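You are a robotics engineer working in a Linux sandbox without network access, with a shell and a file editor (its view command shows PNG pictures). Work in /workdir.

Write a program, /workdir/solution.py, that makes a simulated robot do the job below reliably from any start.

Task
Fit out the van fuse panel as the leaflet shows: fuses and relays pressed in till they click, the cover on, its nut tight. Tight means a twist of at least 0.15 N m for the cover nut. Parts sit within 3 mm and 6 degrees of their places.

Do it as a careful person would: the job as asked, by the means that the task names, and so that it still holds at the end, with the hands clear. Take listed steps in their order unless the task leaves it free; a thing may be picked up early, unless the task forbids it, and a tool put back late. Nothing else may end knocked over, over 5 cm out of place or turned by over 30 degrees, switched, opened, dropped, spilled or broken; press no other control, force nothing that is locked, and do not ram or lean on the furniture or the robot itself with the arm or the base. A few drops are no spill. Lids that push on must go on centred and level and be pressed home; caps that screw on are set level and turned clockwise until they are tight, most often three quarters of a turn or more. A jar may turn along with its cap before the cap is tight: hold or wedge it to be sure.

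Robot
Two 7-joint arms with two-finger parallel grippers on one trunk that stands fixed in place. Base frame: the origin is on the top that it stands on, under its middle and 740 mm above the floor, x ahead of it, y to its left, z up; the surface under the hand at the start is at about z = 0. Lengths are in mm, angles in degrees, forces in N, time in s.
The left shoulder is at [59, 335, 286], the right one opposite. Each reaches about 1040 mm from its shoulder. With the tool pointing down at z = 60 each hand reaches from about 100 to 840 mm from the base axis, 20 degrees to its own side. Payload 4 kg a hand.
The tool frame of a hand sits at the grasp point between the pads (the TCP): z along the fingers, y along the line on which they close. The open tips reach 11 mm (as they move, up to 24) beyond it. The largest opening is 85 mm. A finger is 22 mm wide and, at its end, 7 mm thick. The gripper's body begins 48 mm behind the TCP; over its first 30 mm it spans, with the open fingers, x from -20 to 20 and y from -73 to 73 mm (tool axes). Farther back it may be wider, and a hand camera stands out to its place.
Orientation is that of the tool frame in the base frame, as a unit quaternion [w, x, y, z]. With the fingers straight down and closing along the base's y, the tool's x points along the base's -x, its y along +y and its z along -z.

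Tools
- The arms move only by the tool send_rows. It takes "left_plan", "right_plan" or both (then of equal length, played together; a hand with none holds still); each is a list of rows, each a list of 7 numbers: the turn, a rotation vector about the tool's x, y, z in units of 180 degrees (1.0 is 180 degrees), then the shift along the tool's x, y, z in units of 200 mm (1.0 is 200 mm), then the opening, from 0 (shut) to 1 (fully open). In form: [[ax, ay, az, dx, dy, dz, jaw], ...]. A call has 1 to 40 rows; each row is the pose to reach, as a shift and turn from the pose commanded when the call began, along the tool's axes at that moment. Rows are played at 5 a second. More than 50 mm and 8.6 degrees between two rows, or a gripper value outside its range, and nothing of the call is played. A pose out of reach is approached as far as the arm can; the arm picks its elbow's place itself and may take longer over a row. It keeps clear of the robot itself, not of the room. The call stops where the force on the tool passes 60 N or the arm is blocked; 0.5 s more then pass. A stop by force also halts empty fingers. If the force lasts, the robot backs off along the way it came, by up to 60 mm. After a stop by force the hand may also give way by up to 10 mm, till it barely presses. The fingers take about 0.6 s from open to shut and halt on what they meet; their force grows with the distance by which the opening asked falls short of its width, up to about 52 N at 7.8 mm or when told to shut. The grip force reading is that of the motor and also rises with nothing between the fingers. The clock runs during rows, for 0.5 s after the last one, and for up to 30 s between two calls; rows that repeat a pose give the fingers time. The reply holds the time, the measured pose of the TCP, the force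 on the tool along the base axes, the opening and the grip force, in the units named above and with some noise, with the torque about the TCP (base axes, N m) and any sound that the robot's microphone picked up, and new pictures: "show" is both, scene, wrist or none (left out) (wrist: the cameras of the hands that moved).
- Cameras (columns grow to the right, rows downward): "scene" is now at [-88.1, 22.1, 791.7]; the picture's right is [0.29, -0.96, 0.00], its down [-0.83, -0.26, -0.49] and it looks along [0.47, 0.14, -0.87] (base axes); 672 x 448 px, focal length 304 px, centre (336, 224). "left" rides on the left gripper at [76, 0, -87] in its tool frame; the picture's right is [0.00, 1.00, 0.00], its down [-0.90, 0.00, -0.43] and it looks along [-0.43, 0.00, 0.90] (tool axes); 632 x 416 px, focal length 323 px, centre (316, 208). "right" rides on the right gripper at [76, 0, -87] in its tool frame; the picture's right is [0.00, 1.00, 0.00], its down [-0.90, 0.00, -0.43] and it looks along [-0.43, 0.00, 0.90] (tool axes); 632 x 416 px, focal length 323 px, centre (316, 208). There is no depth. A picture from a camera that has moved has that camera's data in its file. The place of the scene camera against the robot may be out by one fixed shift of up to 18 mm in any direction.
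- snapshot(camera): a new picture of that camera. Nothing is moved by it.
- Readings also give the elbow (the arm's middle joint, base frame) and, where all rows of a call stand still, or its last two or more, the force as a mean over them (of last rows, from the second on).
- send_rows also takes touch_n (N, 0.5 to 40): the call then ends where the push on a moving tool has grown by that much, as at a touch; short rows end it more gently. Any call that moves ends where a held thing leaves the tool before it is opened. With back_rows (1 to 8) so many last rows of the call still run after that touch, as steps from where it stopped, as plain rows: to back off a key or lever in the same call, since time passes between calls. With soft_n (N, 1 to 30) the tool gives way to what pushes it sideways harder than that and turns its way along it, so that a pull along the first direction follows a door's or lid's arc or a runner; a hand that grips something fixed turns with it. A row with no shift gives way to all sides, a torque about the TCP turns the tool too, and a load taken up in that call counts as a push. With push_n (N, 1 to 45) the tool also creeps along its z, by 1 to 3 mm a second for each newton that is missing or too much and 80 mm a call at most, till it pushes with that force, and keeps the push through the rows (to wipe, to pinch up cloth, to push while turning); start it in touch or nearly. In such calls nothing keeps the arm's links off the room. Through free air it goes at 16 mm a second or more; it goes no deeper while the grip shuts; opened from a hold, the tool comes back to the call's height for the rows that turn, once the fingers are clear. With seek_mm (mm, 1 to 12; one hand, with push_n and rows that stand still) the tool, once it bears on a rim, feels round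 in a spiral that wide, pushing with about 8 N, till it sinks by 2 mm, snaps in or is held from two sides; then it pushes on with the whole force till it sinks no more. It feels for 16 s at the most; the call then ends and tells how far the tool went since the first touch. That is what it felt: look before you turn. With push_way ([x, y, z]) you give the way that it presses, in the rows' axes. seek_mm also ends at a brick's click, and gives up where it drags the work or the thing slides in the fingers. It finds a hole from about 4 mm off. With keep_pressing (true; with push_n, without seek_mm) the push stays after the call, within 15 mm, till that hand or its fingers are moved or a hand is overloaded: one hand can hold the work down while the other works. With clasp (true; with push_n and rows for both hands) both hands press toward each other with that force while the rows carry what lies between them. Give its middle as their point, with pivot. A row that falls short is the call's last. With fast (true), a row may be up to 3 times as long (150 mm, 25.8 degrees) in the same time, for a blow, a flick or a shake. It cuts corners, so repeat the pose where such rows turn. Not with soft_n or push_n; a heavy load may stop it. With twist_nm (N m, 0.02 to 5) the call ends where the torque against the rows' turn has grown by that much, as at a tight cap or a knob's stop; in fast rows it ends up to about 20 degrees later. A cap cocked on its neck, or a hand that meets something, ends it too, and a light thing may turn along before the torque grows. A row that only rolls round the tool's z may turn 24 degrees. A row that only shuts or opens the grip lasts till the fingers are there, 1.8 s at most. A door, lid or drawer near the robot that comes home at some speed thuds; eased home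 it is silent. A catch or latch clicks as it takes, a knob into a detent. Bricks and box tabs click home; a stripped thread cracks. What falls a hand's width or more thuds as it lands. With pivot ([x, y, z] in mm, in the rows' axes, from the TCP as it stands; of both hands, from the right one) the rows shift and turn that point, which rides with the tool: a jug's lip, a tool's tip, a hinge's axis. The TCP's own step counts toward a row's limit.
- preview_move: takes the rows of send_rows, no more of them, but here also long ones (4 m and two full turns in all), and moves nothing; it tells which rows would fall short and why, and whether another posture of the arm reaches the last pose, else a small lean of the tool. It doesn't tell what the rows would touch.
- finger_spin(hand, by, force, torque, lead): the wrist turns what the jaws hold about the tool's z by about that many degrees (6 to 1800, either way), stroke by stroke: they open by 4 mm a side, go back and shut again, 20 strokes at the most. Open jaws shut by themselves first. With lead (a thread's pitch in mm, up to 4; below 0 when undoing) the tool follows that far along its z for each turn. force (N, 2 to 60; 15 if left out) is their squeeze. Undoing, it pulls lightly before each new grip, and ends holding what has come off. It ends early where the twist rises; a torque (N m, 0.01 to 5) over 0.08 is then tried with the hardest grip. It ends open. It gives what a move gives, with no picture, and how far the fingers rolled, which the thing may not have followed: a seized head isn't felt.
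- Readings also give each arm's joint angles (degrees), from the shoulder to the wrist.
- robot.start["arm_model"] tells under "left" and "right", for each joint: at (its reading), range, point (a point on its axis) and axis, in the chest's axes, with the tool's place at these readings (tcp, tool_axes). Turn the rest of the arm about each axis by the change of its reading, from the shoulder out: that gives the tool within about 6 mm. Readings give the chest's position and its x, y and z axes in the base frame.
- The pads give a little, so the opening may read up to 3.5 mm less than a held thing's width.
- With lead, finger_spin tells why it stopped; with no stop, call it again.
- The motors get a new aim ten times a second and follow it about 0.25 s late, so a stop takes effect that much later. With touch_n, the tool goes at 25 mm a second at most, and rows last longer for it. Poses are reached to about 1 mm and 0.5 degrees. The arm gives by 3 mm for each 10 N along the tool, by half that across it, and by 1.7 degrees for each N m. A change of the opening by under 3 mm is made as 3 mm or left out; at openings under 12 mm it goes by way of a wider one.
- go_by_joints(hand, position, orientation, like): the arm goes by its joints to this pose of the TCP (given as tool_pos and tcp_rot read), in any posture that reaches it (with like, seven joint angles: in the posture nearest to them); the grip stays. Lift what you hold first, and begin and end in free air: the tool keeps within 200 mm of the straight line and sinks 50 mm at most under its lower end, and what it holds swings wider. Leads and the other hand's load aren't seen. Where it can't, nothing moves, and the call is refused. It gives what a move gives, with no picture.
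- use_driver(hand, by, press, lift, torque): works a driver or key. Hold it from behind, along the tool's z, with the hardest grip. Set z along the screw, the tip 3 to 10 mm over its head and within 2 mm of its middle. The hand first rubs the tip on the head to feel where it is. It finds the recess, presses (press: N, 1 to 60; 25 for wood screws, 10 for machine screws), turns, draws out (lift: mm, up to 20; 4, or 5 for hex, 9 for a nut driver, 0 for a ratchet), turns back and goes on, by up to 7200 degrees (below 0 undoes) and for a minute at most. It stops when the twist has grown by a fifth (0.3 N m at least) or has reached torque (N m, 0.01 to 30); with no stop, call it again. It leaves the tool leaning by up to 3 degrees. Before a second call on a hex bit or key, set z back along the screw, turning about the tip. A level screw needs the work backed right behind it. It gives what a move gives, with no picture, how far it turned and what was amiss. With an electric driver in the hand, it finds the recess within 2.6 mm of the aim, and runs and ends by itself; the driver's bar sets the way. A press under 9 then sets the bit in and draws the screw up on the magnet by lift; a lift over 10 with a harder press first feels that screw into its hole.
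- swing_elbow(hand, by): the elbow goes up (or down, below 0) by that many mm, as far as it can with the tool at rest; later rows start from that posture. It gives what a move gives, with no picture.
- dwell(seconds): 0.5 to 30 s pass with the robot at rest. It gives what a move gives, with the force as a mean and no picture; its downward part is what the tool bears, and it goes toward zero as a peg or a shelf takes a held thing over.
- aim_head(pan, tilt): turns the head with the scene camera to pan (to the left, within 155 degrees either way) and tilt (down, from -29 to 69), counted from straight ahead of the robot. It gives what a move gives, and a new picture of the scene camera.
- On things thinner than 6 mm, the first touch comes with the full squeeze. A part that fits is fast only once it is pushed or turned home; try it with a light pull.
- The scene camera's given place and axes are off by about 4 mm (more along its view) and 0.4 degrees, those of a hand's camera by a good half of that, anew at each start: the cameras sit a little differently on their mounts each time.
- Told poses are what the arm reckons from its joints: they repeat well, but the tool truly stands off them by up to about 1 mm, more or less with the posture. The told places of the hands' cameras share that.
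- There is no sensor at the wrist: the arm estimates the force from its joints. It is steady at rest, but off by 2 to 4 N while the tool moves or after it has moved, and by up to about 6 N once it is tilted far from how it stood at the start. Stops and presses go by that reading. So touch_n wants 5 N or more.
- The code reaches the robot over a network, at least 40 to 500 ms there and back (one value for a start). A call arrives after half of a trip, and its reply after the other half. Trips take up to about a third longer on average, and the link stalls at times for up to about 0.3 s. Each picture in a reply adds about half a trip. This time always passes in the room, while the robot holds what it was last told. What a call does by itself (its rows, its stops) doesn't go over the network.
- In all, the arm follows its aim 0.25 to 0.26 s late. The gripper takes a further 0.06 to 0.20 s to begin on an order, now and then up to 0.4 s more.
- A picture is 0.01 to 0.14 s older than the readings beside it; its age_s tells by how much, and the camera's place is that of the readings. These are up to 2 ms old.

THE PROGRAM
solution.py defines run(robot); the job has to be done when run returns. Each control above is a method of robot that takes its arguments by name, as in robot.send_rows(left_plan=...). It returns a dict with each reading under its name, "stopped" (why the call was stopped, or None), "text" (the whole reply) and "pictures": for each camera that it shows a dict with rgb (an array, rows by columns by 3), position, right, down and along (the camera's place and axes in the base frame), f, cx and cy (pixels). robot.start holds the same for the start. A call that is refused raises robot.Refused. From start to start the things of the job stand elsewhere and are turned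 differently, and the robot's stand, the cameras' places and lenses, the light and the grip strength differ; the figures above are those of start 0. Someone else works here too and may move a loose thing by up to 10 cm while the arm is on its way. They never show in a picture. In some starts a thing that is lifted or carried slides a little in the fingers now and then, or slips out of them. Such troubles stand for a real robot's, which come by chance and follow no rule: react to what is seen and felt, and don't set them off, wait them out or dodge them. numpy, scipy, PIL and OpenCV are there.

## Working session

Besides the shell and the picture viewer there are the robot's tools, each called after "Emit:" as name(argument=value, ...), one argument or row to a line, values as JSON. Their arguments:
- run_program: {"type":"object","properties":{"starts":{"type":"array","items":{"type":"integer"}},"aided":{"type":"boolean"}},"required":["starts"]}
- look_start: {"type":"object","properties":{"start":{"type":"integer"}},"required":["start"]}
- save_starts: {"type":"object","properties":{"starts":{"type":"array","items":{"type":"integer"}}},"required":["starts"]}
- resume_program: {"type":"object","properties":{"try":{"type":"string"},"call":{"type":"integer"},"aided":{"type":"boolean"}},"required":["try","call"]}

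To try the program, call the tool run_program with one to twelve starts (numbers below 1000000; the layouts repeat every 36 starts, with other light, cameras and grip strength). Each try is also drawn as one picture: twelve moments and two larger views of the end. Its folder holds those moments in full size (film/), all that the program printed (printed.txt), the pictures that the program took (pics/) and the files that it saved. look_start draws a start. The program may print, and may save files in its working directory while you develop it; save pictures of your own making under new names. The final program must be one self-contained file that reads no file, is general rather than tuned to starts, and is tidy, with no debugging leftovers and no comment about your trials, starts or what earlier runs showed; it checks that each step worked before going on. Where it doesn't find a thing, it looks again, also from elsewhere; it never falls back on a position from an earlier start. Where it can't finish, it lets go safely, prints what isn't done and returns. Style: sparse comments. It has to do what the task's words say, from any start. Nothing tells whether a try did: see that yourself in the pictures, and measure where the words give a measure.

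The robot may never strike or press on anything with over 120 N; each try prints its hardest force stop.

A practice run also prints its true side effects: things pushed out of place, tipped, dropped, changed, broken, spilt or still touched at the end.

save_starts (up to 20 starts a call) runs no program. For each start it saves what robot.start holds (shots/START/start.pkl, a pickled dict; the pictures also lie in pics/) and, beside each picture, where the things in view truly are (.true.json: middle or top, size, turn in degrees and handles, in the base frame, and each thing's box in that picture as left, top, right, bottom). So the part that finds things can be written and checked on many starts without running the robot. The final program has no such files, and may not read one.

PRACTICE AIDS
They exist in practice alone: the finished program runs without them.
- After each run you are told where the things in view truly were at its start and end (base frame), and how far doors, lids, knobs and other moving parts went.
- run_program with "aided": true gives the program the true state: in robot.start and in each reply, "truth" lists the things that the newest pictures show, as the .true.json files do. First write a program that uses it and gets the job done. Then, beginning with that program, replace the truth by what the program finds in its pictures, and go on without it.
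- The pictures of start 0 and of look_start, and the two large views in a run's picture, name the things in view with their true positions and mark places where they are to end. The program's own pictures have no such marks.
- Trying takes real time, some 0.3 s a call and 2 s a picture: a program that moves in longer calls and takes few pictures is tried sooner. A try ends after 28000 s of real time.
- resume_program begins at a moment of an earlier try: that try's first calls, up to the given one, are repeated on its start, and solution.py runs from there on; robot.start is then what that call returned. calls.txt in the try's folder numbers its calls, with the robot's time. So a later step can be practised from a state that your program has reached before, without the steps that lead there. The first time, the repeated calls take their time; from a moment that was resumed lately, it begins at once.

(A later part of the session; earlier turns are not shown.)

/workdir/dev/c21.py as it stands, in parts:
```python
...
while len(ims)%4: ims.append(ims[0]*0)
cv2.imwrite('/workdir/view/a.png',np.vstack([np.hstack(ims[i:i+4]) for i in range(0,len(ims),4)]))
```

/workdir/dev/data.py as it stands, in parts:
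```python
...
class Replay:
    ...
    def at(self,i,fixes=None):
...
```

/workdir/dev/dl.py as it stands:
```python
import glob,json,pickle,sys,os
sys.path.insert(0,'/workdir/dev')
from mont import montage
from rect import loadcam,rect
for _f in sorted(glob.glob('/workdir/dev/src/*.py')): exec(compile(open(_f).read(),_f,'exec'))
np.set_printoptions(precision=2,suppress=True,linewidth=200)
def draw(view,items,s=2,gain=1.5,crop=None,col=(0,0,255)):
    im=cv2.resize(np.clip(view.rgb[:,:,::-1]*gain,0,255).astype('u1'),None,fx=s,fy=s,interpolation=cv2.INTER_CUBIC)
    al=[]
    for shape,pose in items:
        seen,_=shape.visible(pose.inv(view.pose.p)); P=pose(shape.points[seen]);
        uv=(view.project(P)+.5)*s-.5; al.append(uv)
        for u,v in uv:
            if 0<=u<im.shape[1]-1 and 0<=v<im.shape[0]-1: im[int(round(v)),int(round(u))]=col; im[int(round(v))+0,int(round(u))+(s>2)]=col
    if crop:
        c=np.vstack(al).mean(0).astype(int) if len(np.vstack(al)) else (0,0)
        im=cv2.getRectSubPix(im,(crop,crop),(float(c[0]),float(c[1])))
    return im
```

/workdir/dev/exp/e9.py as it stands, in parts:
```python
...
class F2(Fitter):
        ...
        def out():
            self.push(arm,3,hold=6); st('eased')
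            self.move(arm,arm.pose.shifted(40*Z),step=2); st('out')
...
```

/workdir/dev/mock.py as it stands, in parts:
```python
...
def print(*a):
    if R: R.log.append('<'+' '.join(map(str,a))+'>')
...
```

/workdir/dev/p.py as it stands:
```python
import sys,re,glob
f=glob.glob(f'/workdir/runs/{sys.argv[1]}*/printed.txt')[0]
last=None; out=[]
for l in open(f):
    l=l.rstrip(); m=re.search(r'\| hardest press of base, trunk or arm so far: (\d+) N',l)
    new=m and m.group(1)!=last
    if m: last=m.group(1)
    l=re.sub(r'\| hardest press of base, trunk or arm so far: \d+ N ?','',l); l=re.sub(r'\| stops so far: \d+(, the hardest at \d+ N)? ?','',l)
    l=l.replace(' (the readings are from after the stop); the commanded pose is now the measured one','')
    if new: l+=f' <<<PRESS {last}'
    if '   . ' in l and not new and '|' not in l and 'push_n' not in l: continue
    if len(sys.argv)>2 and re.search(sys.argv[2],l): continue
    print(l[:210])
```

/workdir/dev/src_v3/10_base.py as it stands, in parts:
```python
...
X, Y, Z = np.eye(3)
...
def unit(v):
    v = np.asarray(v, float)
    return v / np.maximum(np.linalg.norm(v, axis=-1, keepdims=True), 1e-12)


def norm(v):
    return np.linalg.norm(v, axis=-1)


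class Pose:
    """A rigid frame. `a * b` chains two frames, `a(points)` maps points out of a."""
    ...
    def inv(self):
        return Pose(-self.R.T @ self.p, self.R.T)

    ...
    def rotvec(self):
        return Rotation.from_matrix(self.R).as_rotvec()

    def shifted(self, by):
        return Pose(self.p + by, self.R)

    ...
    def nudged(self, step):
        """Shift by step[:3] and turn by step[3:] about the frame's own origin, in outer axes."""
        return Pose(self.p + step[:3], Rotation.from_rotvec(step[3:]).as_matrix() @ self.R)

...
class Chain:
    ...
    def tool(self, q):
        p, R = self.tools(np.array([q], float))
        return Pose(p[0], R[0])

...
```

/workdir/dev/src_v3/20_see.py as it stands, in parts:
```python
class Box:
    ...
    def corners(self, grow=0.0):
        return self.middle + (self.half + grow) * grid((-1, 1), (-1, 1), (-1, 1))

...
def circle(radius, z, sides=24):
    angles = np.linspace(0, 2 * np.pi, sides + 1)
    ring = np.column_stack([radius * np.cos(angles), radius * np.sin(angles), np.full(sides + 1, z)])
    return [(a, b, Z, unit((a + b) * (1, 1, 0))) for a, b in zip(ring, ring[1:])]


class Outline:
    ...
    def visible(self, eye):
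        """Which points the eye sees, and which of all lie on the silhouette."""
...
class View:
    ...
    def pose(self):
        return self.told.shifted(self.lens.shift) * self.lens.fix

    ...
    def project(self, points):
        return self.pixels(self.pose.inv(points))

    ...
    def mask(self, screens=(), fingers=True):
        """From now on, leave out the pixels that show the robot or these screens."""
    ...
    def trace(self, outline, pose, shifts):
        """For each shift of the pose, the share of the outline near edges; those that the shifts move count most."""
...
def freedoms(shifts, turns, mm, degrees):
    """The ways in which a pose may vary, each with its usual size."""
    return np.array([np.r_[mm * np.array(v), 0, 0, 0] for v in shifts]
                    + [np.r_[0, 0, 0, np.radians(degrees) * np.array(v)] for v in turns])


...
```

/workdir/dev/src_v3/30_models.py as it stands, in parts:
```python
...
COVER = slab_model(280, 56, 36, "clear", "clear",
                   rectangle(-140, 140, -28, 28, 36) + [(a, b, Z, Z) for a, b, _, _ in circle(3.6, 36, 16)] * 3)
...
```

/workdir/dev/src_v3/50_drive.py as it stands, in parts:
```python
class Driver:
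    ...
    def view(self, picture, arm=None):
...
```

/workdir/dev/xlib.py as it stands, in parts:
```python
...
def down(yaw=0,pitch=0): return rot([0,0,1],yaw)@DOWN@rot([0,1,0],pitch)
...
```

```bash
cd /workdir/dev; export OMP_NUM_THREADS=1 OPENBLAS_NUM_THREADS=1; cat > c24.py <<'EOF'
from data import *
for run in sys.argv[1:]:
    R=Replay(run)
    for i,r in enumerate(R.rec):
        if any(a['held'] is not None for a in r['arms']) and r['arm']:
            v=R.at(i); a=R.D.holder; t=a.held
            if t.model is COVER: continue
            key={'relay':'plug-in relay','nut':'cover nut'}.get(t.name,t.name)
            T=[x for x in v.truth if x['name']==key]
            if not T: print(run,i,'none'); continue
            c=t.pose((t.model.corners.min(0)+t.model.corners.max(0))/2)
            x=min(T,key=lambda x:norm(np.array(x['centre'])-c))
            d=(np.array(x['centre'])-c)@a.pose.R
            tilt=np.degrees(np.arccos(t.pose.R[2,2].clip(-1,1)))
            if norm(d)>2.5 or run!='x': print(run[4:],i,r['n'],t.name[:3],r['stack'][1][:6],'own' if v.arm is a else 'oth',f'w{a.width:.0f}','d(tool)',d.round(1),'down(tool)',(-Z@a.pose.R).round(1),f'tilt {tilt:.0f} true {x["tilt"]}','grip',a.grip.p.round(0))
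EOF
python3 c24.py 021_start22 | cut -c1-170; python3 p.py 021_start22 'park|panel_in|width|look_at|finger_spin|done|send_rows|fix|^.{0,12}        ' | cut -c1-130 | grep -v -e 'gauge.*score 0.[6-9]' | head -90
```

```text
start22 16 41 yel insert own w9 d(tool) [ 0.3 -0.2 -0.8] down(tool) [-0. -0.  1.] tilt 0 true 1 grip [ 0. -0. 19.]
start22 18 57 gre hand_o own w34 d(tool) [-0.3  0.2  0.3] down(tool) [ 0.  -0.6  0.8] tilt 55 true 55 grip [ 0.  6. 20.]
start22 25 88 gre hand_o own w9 d(tool) [-0.6 -0.2 -0.4] down(tool) [-1.  -0.   0.2] tilt 30 true 29 grip [ 9. -0. 27.]
start22 26 91 gre hand_o own w9 d(tool) [ 0.   0.  -0.9] down(tool) [-1.  -0.   0.3] tilt 30 true 29 grip [ 9. -0. 27.]
start22 27 95 gre hand_o own w9 d(tool) [-4.4 -0.2  4.5] down(tool) [-1.  -0.   0.2] tilt 30 true 27 grip [12. -0. 22.]
start22 28 97 gre look_a oth w9 d(tool) [-3.6 -0.3  4.2] down(tool) [-1.  -0.   0.2] tilt 30 true 27 grip [12. -0. 22.]
start22 29 106 gre insert own w29 d(tool) [0.7 0.6 1.3] down(tool) [ 0.3 -0.   1. ] tilt 0 true 0 grip [ 3.  0. 26.]
start22 31 121 yel hand_o own w34 d(tool) [-0.3  0.2 -0.4] down(tool) [0.  0.1 1. ] tilt 85 true 85 grip [ 0. -6. 20.]
start22 32 132 yel insert own w29 d(tool) [-1.5  0.1  3.4] down(tool) [-0. -0.  1.] tilt 0 true 1 grip [ 0.  0. 26.]
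start22 33 140 yel insert own w29 d(tool) [-6.   0.1  8.3] down(tool) [-0.1  0.   1. ] tilt 0 true 6 grip [ 6.  0. 21.]
start22 34 149 yel insert own w29 d(tool) [-6.8  0.1  8.9] down(tool) [-0. -0.  1.] tilt 0 true 7 grip [ 6.  0. 21.]
start22 36 168 ora hand_o own w34 d(tool) [-0.  -0.6  0.4] down(tool) [ 0.  -0.9  0.5] tilt 30 true 30 grip [ 0.  6. 20.]
start22 37 178 ora insert own w29 d(tool) [-0.1 -0.   0.5] down(tool) [0. 0. 1.] tilt 0 true 0 grip [ 0.  0. 26.]
start22 39 200 red hand_o own w34 d(tool) [ 0.   0.1 -0.6] down(tool) [-0.   0.1  1. ] tilt 85 true 85 grip [ 0. -6. 20.]
start22 40 212 red insert own w29 d(tool) [-0.2 -0.2 -0.8] down(tool) [ 0. -0.  1.] tilt 0 true 0 grip [ 0.  0. 26.]
start22 42 230 blu hand_o own w29 d(tool) [-0.4 -0.1 -0.6] down(tool) [-0.6  0.   0.8] tilt 55 true 55 grip [-5.  0. 20.]
start22 46 252 blu hand_o own w29 d(tool) [-0.6  0.7 -0.5] down(tool) [-0.1 -0.   1. ] tilt 85 true 85 grip [ 5. -0. 21.]
start22 47 261 blu insert own w9 d(tool) [ 0.1 -0.4  0.5] down(tool) [ 0.5 -0.   0.9] tilt 0 true 0 grip [ 6.  0. 26.]
start22 48 263 blu insert own w9 d(tool) [ 0.6 -0.1  0.5] down(tool) [0.5 0.  0.9] tilt 0 true 0 grip [ 6.  0. 26.]
start22 49 266 blu insert own w9 d(tool) [ 0.7 -0.3  0.5] down(tool) [ 0.5 -0.   0.9] tilt 0 true 0 grip [ 6.  0. 26.]
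start22 50 269 blu put_do own w9 d(tool) [0.1 0.6 0.4] down(tool) [-0.  -0.7  0.7] tilt 52 true 52 grip [ 6.  0. 26.]
start22 53 286 blu hand_o own w34 d(tool) [-0.2 -0.1 -0.4] down(tool) [0.  0.9 0.5] tilt 30 true 30 grip [ 0. -6. 20.]
start22 54 298 blu insert own w29 d(tool) [-0.2 -0.4 -0.2] down(tool) [-0. -0.  1.] tilt 0 true 0 grip [ 0.  0. 26.]
start22 56 318 rel hand_o own w36 d(tool) [-0.2  0.3  0.1] down(tool) [0.  0.9 0.5] tilt 30 true 30 grip [ 4. -6. 23.]
start22 57 329 rel insert own w28 d(tool) [-0.6 -0.9  0.7] down(tool) [-0.  0.  1.] tilt 0 true 1 grip [ 0.  0. 25.]
start22 83 420 rel hand_o own w36 d(tool) [0.2 0.3 0. ] down(tool) [-0.   0.9  0.5] tilt 30 true 30 grip [-4. -6. 22.]
start22 84 422 rel look_a oth w36 d(tool) [ 0.   0.  -0.1] down(tool) [-0.   0.9  0.5] tilt 30 true 30 grip [-4. -6. 22.]
start22 85 434 rel insert own w28 d(tool) [ 0.9 -0.6  0.9] down(tool) [-0.3 -0.   1. ] tilt 0 true 0 grip [-3.  0. 26.]
start22 95 501 nut insert own w24 d(tool) [1.2 0.3 0.1] down(tool) [-0.5 -0.   0.9] tilt 0 true 179 grip [-5.  0. 25.]
[14 34s]    . go_by_joints right {} p [ 361.6 -293.   205.4] F [1.  1.  0.4] w 85.1 | the right wrist leant on something, up to 22
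[15 36s]    . go_by_joints right {} p [ 263.4 -251.8  124.5] F [ 1.8  1.  -1.2] w 85.1 | the right wrist leant on something, up to
[18 41s] survey cpu 13.285895008 panel [ 194.49 -250.15   -0.72] -90.02649266914224
[18 41s] === FIT yellow fuse -72
[21 58s] STUDY yellow fuse [132.82 -62.07  23.35]
[35 83s] grasp yellow fuse left cost 8 tilt 7 open 23 sharp 1.69 fit 0.69 up [ 0.1 -0.   1. ] [131.59 -59.75  21.78] d [ 0.59 -0.7
[39 94s] insert left
[48 110s] === FIT green fuse -48
[51 118s] grasp green fuse right cost 28 tilt 0 open 48 sharp 1.58 fit 0.95 up [1. 0. 0.] [326.69  58.71   4.45] d [ 0.18 -0.46  0
[55 128s] hand_over right
[63 144s] insert left
[65 154s]    . go_by_joints left {} p [376.1  43.4 142.5] F [-1.4 -1.   0.3] w 0.0 | heard: thud | stopped (left hand): the held t
the left arm didn't get through: stopped (left hand): the held thing left the tool; the commanded pose is now the measured one; tr
[66 156s] LOSE left
[69 158s] STUDY green fuse [408.88 165.78  20.  ]
the right arm didn't get through: None; trying again
[79 186s]    . go_by_joints right {} p [ 566.3 -347.   417.7] F [-2.   1.9 -3. ] w 47.6 | stopped (right hand): the arm was blocke
the right arm didn't get through: stopped (right hand): the arm was blocked (hand on something outside); the commanded pose is now
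[80 190s]    . go_by_joints right {} p [ 601.1 -334.2  437.5] F [2.5 6.6 3.9] w 47.9 | stopped (right hand): the arm was blocked (
the right arm didn't get through: stopped (right hand): the arm was blocked (hand on something outside); the commanded pose is now
[82 194s] grasp green fuse left cost 95 tilt 15 open 23 sharp 1.71 fit 0.78 up [-0.  1. -0.] [427.13 169.8   14.04] d [-9.2  -0.55
[86 206s] hand_over left
[89 211s]    . go_by_joints right {} p [ 626.1 -289.9  434.8] F [-2.   5.5  2. ] w 47.6 | stopped (right hand): the arm was blocke
the right arm didn't get through: stopped (right hand): the arm was blocked (hand on something outside); the commanded pose is now
[89 211s] hand_over left
[92 215s]    . go_by_joints right {} p [ 631.1 -282.2  434.1] F [-0.3  3.4 -0.5] w 47.6 | stopped (right hand): the arm was blocke
[93 219s]    . go_by_joints right {} p [ 634.6 -177.   415.3] F [-0.6  9.5  1.4] w 48.7 | stopped (right hand): the arm was blocke
the right arm didn't get through: stopped (right hand): the arm was blocked (hand on something outside); the commanded pose is now
[93 219s] hand_over left
[104 243s] insert right
[113 262s] === FIT yellow fuse -24
[115 265s] grasp yellow fuse right cost 29 tilt 0 open 48 sharp 1.59 fit 0.97 up [1. 0. 0.] [304.62 121.2    4.45] d [-0.66 -0.05 
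[119 274s] hand_over right
[127 289s] insert left
[132 300s] gauge left score 0.28 SLID [ 5.95  0.   -4.48] [ 0.   -4.09  0.  ] w 28.8 | vs truth d [-0.05  7.48  7.92] yaw -0.2
the yellow fuse didn't go home; trying again
[137 316s] insert left
[140 327s] gauge left score 0.55 SLID [ 0.54  0.   -0.42] [-0.    1.66 -0.  ] w 28.8 | vs truth d [ 0.1  -5.93  9.14] yaw -0.0
the yellow fuse didn't go home; trying again
[145 344s] insert left
[149 348s] gauge left score 0.46 SLID [-1.51  0.    2.58] [-0.   4.7  0. ] w 28.8 | vs truth d [ 0.12 -5.13  6.55] yaw -0.2
[158 381s] === FIT orange fuse 24
[162 391s] grasp orange fuse right cost 29 tilt 0 open 48 sharp 1.59 fit 0.99 up [1. 0. 0.] [ 356.33 -136.12    4.45] d [ 0.54 -0.
[166 400s] hand_over right
[174 420s] insert left
[178 432s] gauge left score 0.57 SLID [0.84 0.   1.51] [ 0.   -0.59  0.  ] w 28.8 | vs truth d [ 0.   -0.97 -0.99] yaw 0.2
[184 445s] PRESS
[189 456s] === FIT red fuse 48
[194 469s] grasp red fuse right cost 29 tilt 0 open 48 sharp 1.59 fit 0.91 up [1. 0. 0.] [286.98 284.58   4.45] d [-0.47  0.31  0.
[198 478s] hand_over right
[206 496s] insert left
[219 522s] === FIT blue fuse 72
[224 532s] grasp blue fuse right cost 98 tilt 0 open 35 sharp 1.57 fit 0.88 up [1. 0. 0.] [229.71 -30.74   4.45] d [ 0.22 -0.23  0
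[228 542s] hand_over right
[236 559s] insert left
[240 572s]    . go_by_joints left {} p [ 228.5 -290.4  137.4] F [-2.4 -1.8  0.9] w 0.0 | stopped (left hand): the held thing left 
the left arm didn't get through: stopped (left hand): the held thing left the tool; the commanded pose is now the measured one; tr
[241 575s] LOSE left
[246 581s] grasp blue fuse left cost 75 tilt 0 open 43 sharp 1.61 fit 0.91 up [1. 0. 0.] [ 288.81 -316.85    4.45] d [ 0.15 -0.97 
[250 590s] hand_over left
[258 611s] insert right
the blue fuse isn't seen in the hand; trying again
[261 617s] insert right
the blue fuse isn't seen in the hand; trying again
[263 621s] insert right
the blue fuse isn't seen in the hand; trying again
[266 628s] PUT_DOWN right
[279 663s] grasp blue fuse right cost 35 tilt 0 open 48 sharp 1.59 fit 0.94 up [1. 0. 0.] [342.79 -90.3    4.45] d [-0.62 -0.1   0
[283 672s] hand_over right
[292 690s] insert left
[305 719s] === FIT relay -112
[309 727s] grasp relay right cost 71 tilt 30 open 50 sharp 1.59 fit 0.96 up [1. 0. 0.] [ -18.   -447.55   14.  ] d [-0.5   0.35  0
[313 737s] hand_over right
[324 760s] insert left
[337 799s] PRESS
[342 810s] === FIT relay 112
[347 819s] STUDY relay [ 239.7  -187.67   20.  ]
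[353 834s] STUDY relay [ 240.15 -293.01   20.  ]
[359 856s] STUDY relay [ 247.42 -320.49   25.  ]
[366 870s] STUDY relay [201.88 -91.12  20.  ]
[375 890s] STUDY relay [ 134.51 -233.79   25.  ]
[383 907s] STUDY relay [ 120.66 -128.53   20.  ]
[389 925s] STUDY relay [  86.27 -395.22   25.  ]
[400 963s] STUDY relay [  60.91 -578.83   25.  ]
[406 982s] REFUSED go_by_joints was refused: it found no way there; nothing moved {'position': array([  86.6, -530.6,  108.5]), 'l
[407 984s] REFUSED go_by_joints was refused: it found no way there; nothing moved {'position': array([  86.6, -530.6,  108.5]), 'l
[408 986s] REFUSED go_by_joints was refused: it found no way there; nothing moved {'position': array([  86.6, -530.6,  108.5]), 'l
[410 989s] grasp relay right cost 51 tilt 30 open 50 sharp 1.61 fit 0.88 up [-1. -0. -0.] [  58.44 -582.46   13.99] d [-0.32 -0.44
[414 999s] hand_over right
[417 1011s]    . go_by_joints right {} p [ 382.2 -156.4  202.2] F [ 0.2  1.8 -0.5] w 36.1 | the right wrist leant on something, up
```

```bash
cd /workdir/dev; export OMP_NUM_THREADS=1 OPENBLAS_NUM_THREADS=1; cat > c25.py <<'EOF'
from data import *
tiles=[]
for run,ns in eval(sys.argv[1]):
    R=Replay(run)
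    for i,r in enumerate(R.rec):
        if r['n'] in ns and r['arm'] and r['stack'][1] in('insert','hand_over'):
            v=R.at(i); a=v.arm; t=a.held; pose=v.tool*a.grip
            s=4; im=cv2.resize(np.clip(v.rgb[:,:,::-1]*1.3,0,255).astype('u1'),None,fx=s,fy=s,interpolation=cv2.INTER_CUBIC)
            o=t.model.outline; seen=o.visible(pose.inv(v.pose.p))[0]
            for u in (v.project(pose(o.points[seen]))+.5)*s-.5: cv2.circle(im,(int(u[0]*16),int(u[1]*16)),14,(255,0,255),-1,cv2.LINE_AA,4)
            c=(v.project(pose.p)*s).astype(int); im=cv2.copyMakeBorder(im,300,300,300,300,0)[c[1]+300-200:c[1]+300+180,c[0]+300-210:c[0]+300+210]
            cv2.putText(im,f'{run} {r["n"]}',(3,14),0,0.5,(255,255,255)); tiles.append(im)
while len(tiles)%3: tiles.append(tiles[0]*0)
cv2.imwrite('/workdir/view/a.png',np.vstack([np.hstack(tiles[k:k+3]) for k in range(0,len(tiles),3)]))
EOF
python3 c25.py "[('021_start22',(132,261)),('031_start28',(42,73,148,190,271,345,344,343)),('031_start14',(281,))]"
```

```text
(no output)
```

View /workdir/view/a.png

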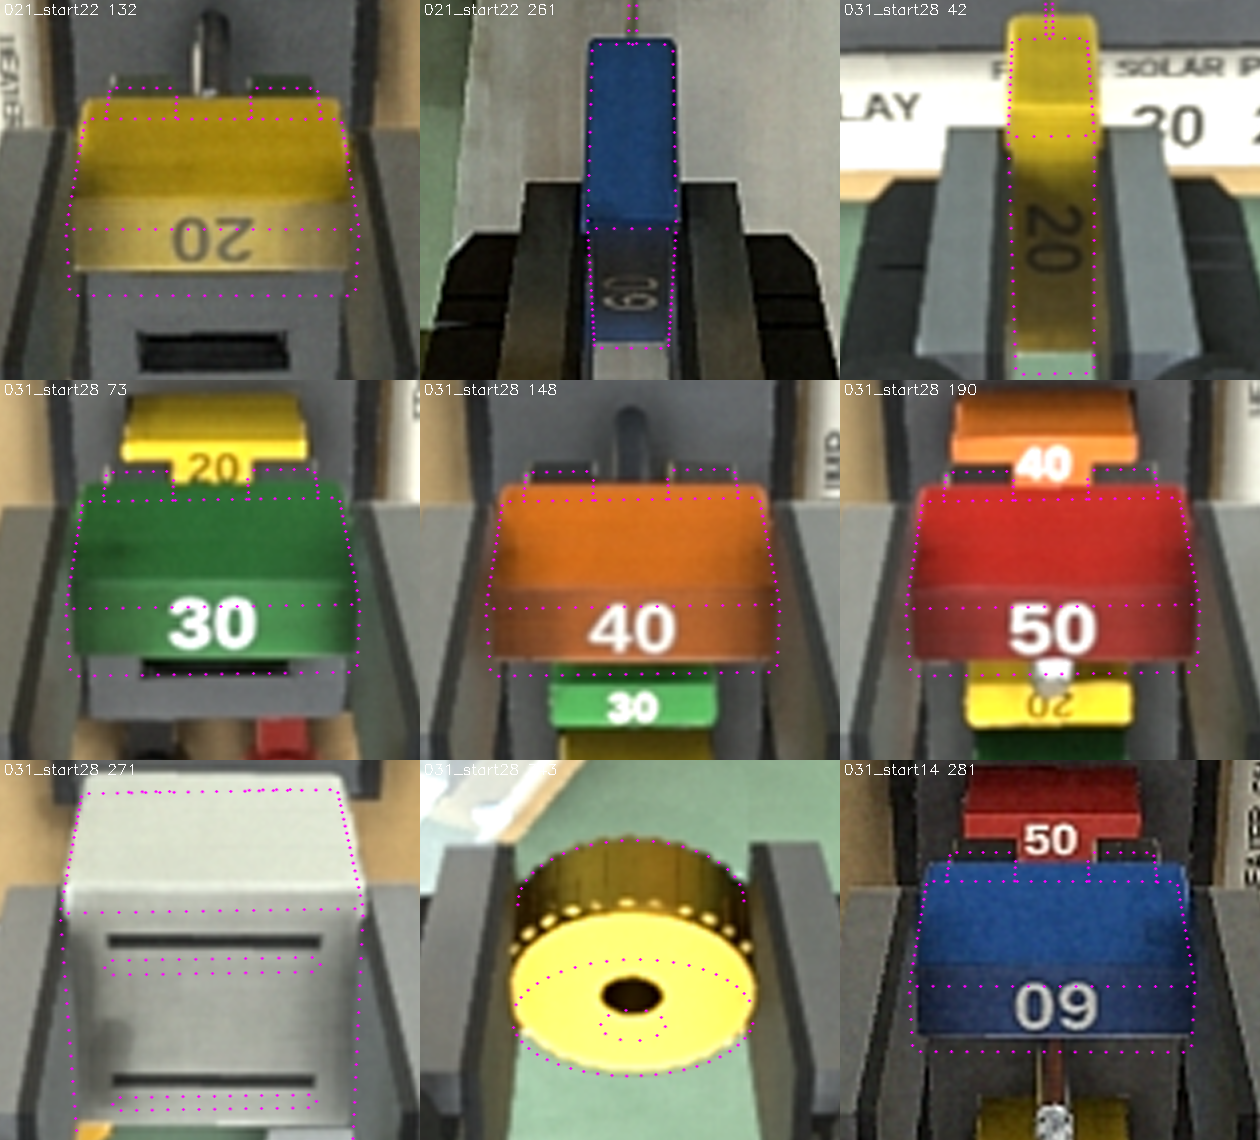

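```bash
cd /workdir/dev; export OMP_NUM_THREADS=1 OPENBLAS_NUM_THREADS=1 PYTHONPATH=/workdir/dev; cat > c26.py <<'EOF'
from data import *
def held(view, model, grip):
    reckoned, closing = view.tool * grip, view.tool.R[:, 1]
    shifts = np.outer(np.linspace(-10, 10, 51), unit(np.cross(closing, reckoned.p - view.pose.p)))
    fits=[]
    for angle in (0, *range(4, 41, 2), *range(-4, -41, -2)):
        pose = reckoned.nudged(np.r_[0, 0, 0, np.radians(angle) * closing])
        scores = view.trace(model.outline, pose, shifts) - 0.012 * norm(shifts) - (0.003 * abs(angle)+0.06*(angle!=0))
        fits.append((scores.max(), angle, (np.linspace(-10,10,51))[scores.argmax()], pose.shifted(shifts[scores.argmax()])))
    return max(fits,key=lambda f:f[0])
rng=np.random.default_rng(0)
for run in sys.argv[1:]:
    R=Replay(run)
    for i,r in enumerate(R.rec):
        if r['arm'] and r['stack'][1] in('hand_over','insert'):
            v=R.at(i); a=v.arm; t=a.held
            if t.model is COVER: continue
            v.mask(fingers=False)
            sc,ang,sh,p0=held(v,t.model,a.grip); out=[]
            lat=unit(np.cross(v.tool.R[:,1],t.pose.p-v.pose.p))
            for k in range(3):
                st=rng.normal(size=3)@freedoms(v.tool.R.T[[0,2]],v.tool.R.T[[1]],3,10*(k>0))
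                s2,a2,_,p=held(v,t.model,v.tool.inv*(v.tool*a.grip).nudged(st))
                out.append(f"({(p.p-p0.p)@lat:4.1f} {np.degrees(Pose(R=p.R@p0.R.T).rotvec@v.tool.R[:,1]):5.1f} {s2:.2f})")
            print(run[4:],r['n'],t.name[:3],r['stack'][1][:3],f'w{a.width:2.0f} sc {sc:.2f} ang {ang} sh {sh:.1f}',*out)
EOF
python3 c26.py 031_start28 031_start7 021_start22 | awk '{printf "%s  |  ", $0; if (NR%2==0) print ""}' | sed 's/start//g'
```

```text
Traceback (most recent call last):
  File "/workdir/dev/c26.py", line 1, in <module>
    from data import *
  File "/workdir/dev/data.py", line 1, in <module>
    from dl import *
  File "/workdir/dev/dl.py", line 3, in <module>
    from mont import montage
  File "/workdir/dev/mont.py", line 1, in <module>
    import sys,cv2,numpy as np
ModuleNotFoundError: No module named 'cv2'
```

```bash
cd /workdir/dev; export OMP_NUM_THREADS=1 OPENBLAS_NUM_THREADS=1; python3 c26.py 031_start28 031_start7 021_start22 | sed 's/start//g; s/  */ /g' | cut -c1-100
```

```text
28 32 yel han w29 sc 0.69 ang 0 sh 0.0 (-0.3 0.0 0.68) ( 0.1 3.6 0.67) ( 0.0 1.0 0.57)
28 42 yel ins w 9 sc 0.71 ang 0 sh 2.4 (-0.2 -0.0 0.66) (-8.2 -12.5 0.54) ( 0.1 -3.2 0.65)
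28 59 gre han w34 sc 0.64 ang 0 sh 0.0 ( 0.0 0.0 0.61) (-0.2 3.5 0.61) (-0.0 2.6 0.53)
28 73 gre ins w29 sc 0.60 ang 0 sh 1.6 ( 0.1 0.0 0.55) ( 0.7 -1.6 0.65) ( 0.5 -2.4 0.66)
28 104 yel han w34 sc 0.66 ang 0 sh -0.4 ( 0.2 -0.0 0.63) (-0.2 5.1 0.53) ( 0.2 -1.4 0.58)
28 114 yel ins w29 sc 0.63 ang 0 sh 0.8 ( 0.0 -0.0 0.59) ( 3.9 -22.4 0.54) (-0.2 6.6 0.52)
28 134 ora han w34 sc 0.69 ang 0 sh -0.4 ( 0.3 -0.0 0.63) ( 0.1 1.4 0.61) ( 0.1 1.4 0.56)
28 148 ora ins w29 sc 0.57 ang 0 sh 1.6 ( 0.1 -0.0 0.56) ( 3.8 -23.7 0.53) (-0.2 6.8 0.46)
28 173 red han w34 sc 0.67 ang 0 sh 0.0 (-0.2 4.0 0.55) ( 0.0 1.4 0.57) ( 0.0 -2.1 0.59)
28 190 red ins w29 sc 0.63 ang 0 sh 1.6 (-0.2 0.0 0.58) ( 0.3 5.8 0.50) (-0.0 -3.1 0.56)
28 214 blu han w34 sc 0.66 ang 0 sh -0.4 ( 0.1 0.0 0.59) (-0.2 0.3 0.54) (-0.2 0.6 0.57)
28 232 blu ins w29 sc 0.63 ang 0 sh 1.2 ( 0.1 -0.0 0.58) (-0.2 -1.3 0.51) ( 0.0 0.2 0.50)
28 253 rel han w36 sc 0.60 ang 0 sh 0.0 (-0.4 -0.0 0.52) (-0.3 -2.0 0.54) (-0.0 0.2 0.42)
28 271 rel ins w28 sc 0.73 ang 0 sh 2.0 ( 0.0 0.0 0.75) ( 0.2 0.8 0.73) (-0.2 -1.7 0.55)
28 293 rel han w36 sc 0.61 ang 0 sh -0.4 ( 0.1 0.0 0.55) ( 0.1 2.7 0.46) (-0.1 -0.1 0.53)
28 305 rel ins w28 sc 0.78 ang 0 sh 1.2 ( 0.2 -0.0 0.71) (-3.0 -14.6 0.64) ( 0.1 -0.2 0.74)
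28 343 nut ins w24 sc 0.52 ang -10 sh 1.6 ( 0.2 0.0 0.55) ( 0.3 0.8 0.48) ( 0.2 1.5 0.53)
7 40 yel han w29 sc 0.77 ang 0 sh 0.8 (-0.1 -0.0 0.72) ( 0.2 2.1 0.66) ( 0.1 -3.0 0.67)
7 53 yel ins w 9 sc 0.56 ang 0 sh 1.2 ( 0.3 -0.0 0.59) (-0.4 9.1 0.48) (-0.4 10.7 0.54)
7 78 gre han w34 sc 0.67 ang 0 sh 0.8 ( 0.1 0.0 0.59) (-0.4 -0.7 0.57) (-0.9 -2.4 0.54)
7 87 gre ins w29 sc 0.73 ang 0 sh 0.0 ( 0.2 0.0 0.66) (-0.0 -0.8 0.65) ( 0.3 -0.5 0.63)
7 111 yel han w34 sc 0.59 ang 0 sh 0.8 (-0.2 0.0 0.55) (-0.3 -2.8 0.55) (-0.3 2.1 0.47)
7 120 yel ins w29 sc 0.59 ang 0 sh 0.8 ( 0.2 -0.0 0.57) (-0.2 -2.7 0.55) ( 0.0 -2.4 0.57)
7 136 ora han w34 sc 0.62 ang 0 sh 0.0 ( 0.0 0.0 0.58) ( 0.0 -3.9 0.48) (-0.1 1.7 0.56)
7 146 ora ins w29 sc 0.68 ang 0 sh -0.4 (-0.1 0.0 0.69) (-0.0 -2.2 0.48) (-0.1 1.0 0.58)
7 162 red han w34 sc 0.70 ang 0 sh -0.4 (-0.1 0.0 0.61) (-0.1 -1.0 0.61) (-0.0 -4.1 0.60)
7 173 red ins w29 sc 0.60 ang 0 sh 0.8 ( 0.1 0.0 0.53) (-0.1 -1.4 0.46) (-0.2 -1.5 0.56)
7 189 blu han w34 sc 0.68 ang 0 sh -0.8 ( 0.2 -0.0 0.59) ( 0.2 -3.2 0.61) ( 0.1 -0.4 0.68)
7 199 blu ins w29 sc 0.65 ang 0 sh 0.4 ( 0.3 -0.0 0.65) ( 0.2 1.6 0.56) ( 0.4 3.0 0.49)
7 217 rel han w36 sc 0.64 ang 0 sh -0.4 ( 0.3 -0.0 0.58) ( 0.5 1.9 0.53) ( 0.4 1.7 0.53)
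7 226 rel ins w28 sc 0.72 ang 0 sh 0.0 (-0.2 0.0 0.60) (-0.2 -0.2 0.72) (-0.4 -0.9 0.62)
7 250 rel han w28 sc 0.68 ang 0 sh -0.4 ( 0.3 -0.0 0.66) ( 0.2 0.6 0.55) ( 0.1 -0.0 0.60)
7 266 rel ins w28 sc 0.61 ang 0 sh 0.0 ( 0.5 -0.0 0.54) ( 0.8 1.5 0.47) ( 0.6 1.1 0.51)
7 299 nut ins w24 sc 0.64 ang 0 sh -0.4 ( 0.2 0.0 0.61) (-0.3 -8.4 0.55) (-0.5 -4.3 0.45)
22 41 yel ins w 9 sc 0.73 ang 0 sh 1.2 (-0.3 -0.0 0.72) (-0.3 -0.6 0.70) (-0.6 10.3 0.63)
22 57 gre han w34 sc 0.72 ang 0 sh 0.0 (-0.2 -0.0 0.66) (-0.3 -0.5 0.62) (-0.1 3.0 0.70)
22 88 gre han w 9 sc 0.74 ang 0 sh 0.4 ( 0.3 0.0 0.72) ( 0.3 1.1 0.69) ( 0.0 -3.6 0.60)
22 91 gre han w 9 sc 0.72 ang 0 sh 0.4 (-0.0 -0.0 0.71) (-3.6 -24.1 0.60) ( 0.4 2.4 0.64)
22 95 gre han w 9 sc 0.80 ang 0 sh 0.0 ( 0.2 0.0 0.72) (-2.4 -28.2 0.62) ( 0.1 -15.3 0.64)
22 106 gre ins w29 sc 0.73 ang 0 sh 1.6 (-0.3 -0.0 0.62) (-0.4 -3.7 0.65) (-0.1 -0.1 0.67)
22 121 yel han w34 sc 0.71 ang 0 sh -0.4 (-0.3 -0.0 0.54) ( 0.1 0.3 0.63) (-0.0 0.4 0.66)
22 132 yel ins w29 sc 0.57 ang 0 sh 2.4 ( 0.2 -0.0 0.58) (-1.4 -10.9 0.58) (-5.5 7.2 0.54)
22 140 yel ins w29 sc 0.58 ang 4 sh 0.4 (-0.3 -0.0 0.58) (-0.3 -2.8 0.57) ( 2.8 -37.8 0.53)
22 149 yel ins w29 sc 0.59 ang 4 sh 0.0 ( 0.4 0.0 0.53) ( 0.4 -0.1 0.52) ( 0.2 0.9 0.65)
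22 168 ora han w34 sc 0.69 ang 0 sh -0.4 ( 0.0 4.0 0.60) ( 0.1 1.8 0.65) ( 0.1 -1.4 0.53)
22 178 ora ins w29 sc 0.63 ang 0 sh 1.6 (-0.5 -0.0 0.59) ( 0.1 0.5 0.60) ( 3.4 -23.7 0.58)
22 200 red han w34 sc 0.77 ang 0 sh 0.0 ( 0.1 0.0 0.74) ( 0.0 -1.5 0.70) (-0.1 -3.2 0.59)
22 212 red ins w29 sc 0.70 ang 0 sh 0.8 ( 0.1 0.0 0.62) (-0.3 -1.2 0.55) ( 3.4 -23.0 0.60)
22 230 blu han w29 sc 0.78 ang 0 sh 0.0 ( 0.1 -0.0 0.75) (-0.1 3.6 0.63) ( 0.1 1.5 0.70)
22 252 blu han w29 sc 0.73 ang 0 sh 0.8 (-0.1 0.0 0.73) ( 0.1 -1.4 0.59) ( 0.0 -0.2 0.71)
22 261 blu ins w 9 sc 0.07 ang 0 sh 0.0 ( 1.4 -0.0 0.15) (-0.8 -8.3 0.00) (-0.4 -0.8 0.00)
22 263 blu ins w 9 sc 0.10 ang 0 sh 0.0 (-0.0 0.0 0.15) (-0.9 10.7 0.05) (-0.4 -1.3 0.10)
22 266 blu ins w 9 sc 0.10 ang 0 sh 0.0 (-1.3 -0.0 0.05) (-2.5 15.2 0.00) ( 2.6 -3.9 0.15)
22 286 blu han w34 sc 0.70 ang 0 sh 0.4 (-0.2 6.0 0.52) ( 0.4 -4.9 0.62) ( 0.2 2.2 0.60)
22 298 blu ins w29 sc 0.67 ang 0 sh 1.2 (-0.3 0.0 0.63) (-0.1 1.4 0.61) (-0.2 -0.6 0.58)
22 318 rel han w36 sc 0.76 ang 0 sh 0.0 (-0.3 0.0 0.66) ( 0.0 -1.1 0.60) ( 0.4 0.7 0.46)
22 329 rel ins w28 sc 0.74 ang 0 sh 0.8 ( 0.3 -0.0 0.68) ( 0.3 0.9 0.68) ( 0.3 0.6 0.68)
22 420 rel han w36 sc 0.74 ang 0 sh 0.4 (-0.0 0.0 0.69) (-0.8 -5.1 0.58) (-0.5 -3.6 0.71)
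22 434 rel ins w28 sc 0.78 ang 0 sh 2.0 ( 0.2 0.0 0.75) ( 0.7 2.9 0.62) ( 0.3 2.3 0.62)
22 501 nut ins w24 sc 0.70 ang 0 sh 1.2 (-0.1 0.0 0.72) (-0.8 -15.8 0.73) (-1.1 -17.2 0.65)
```

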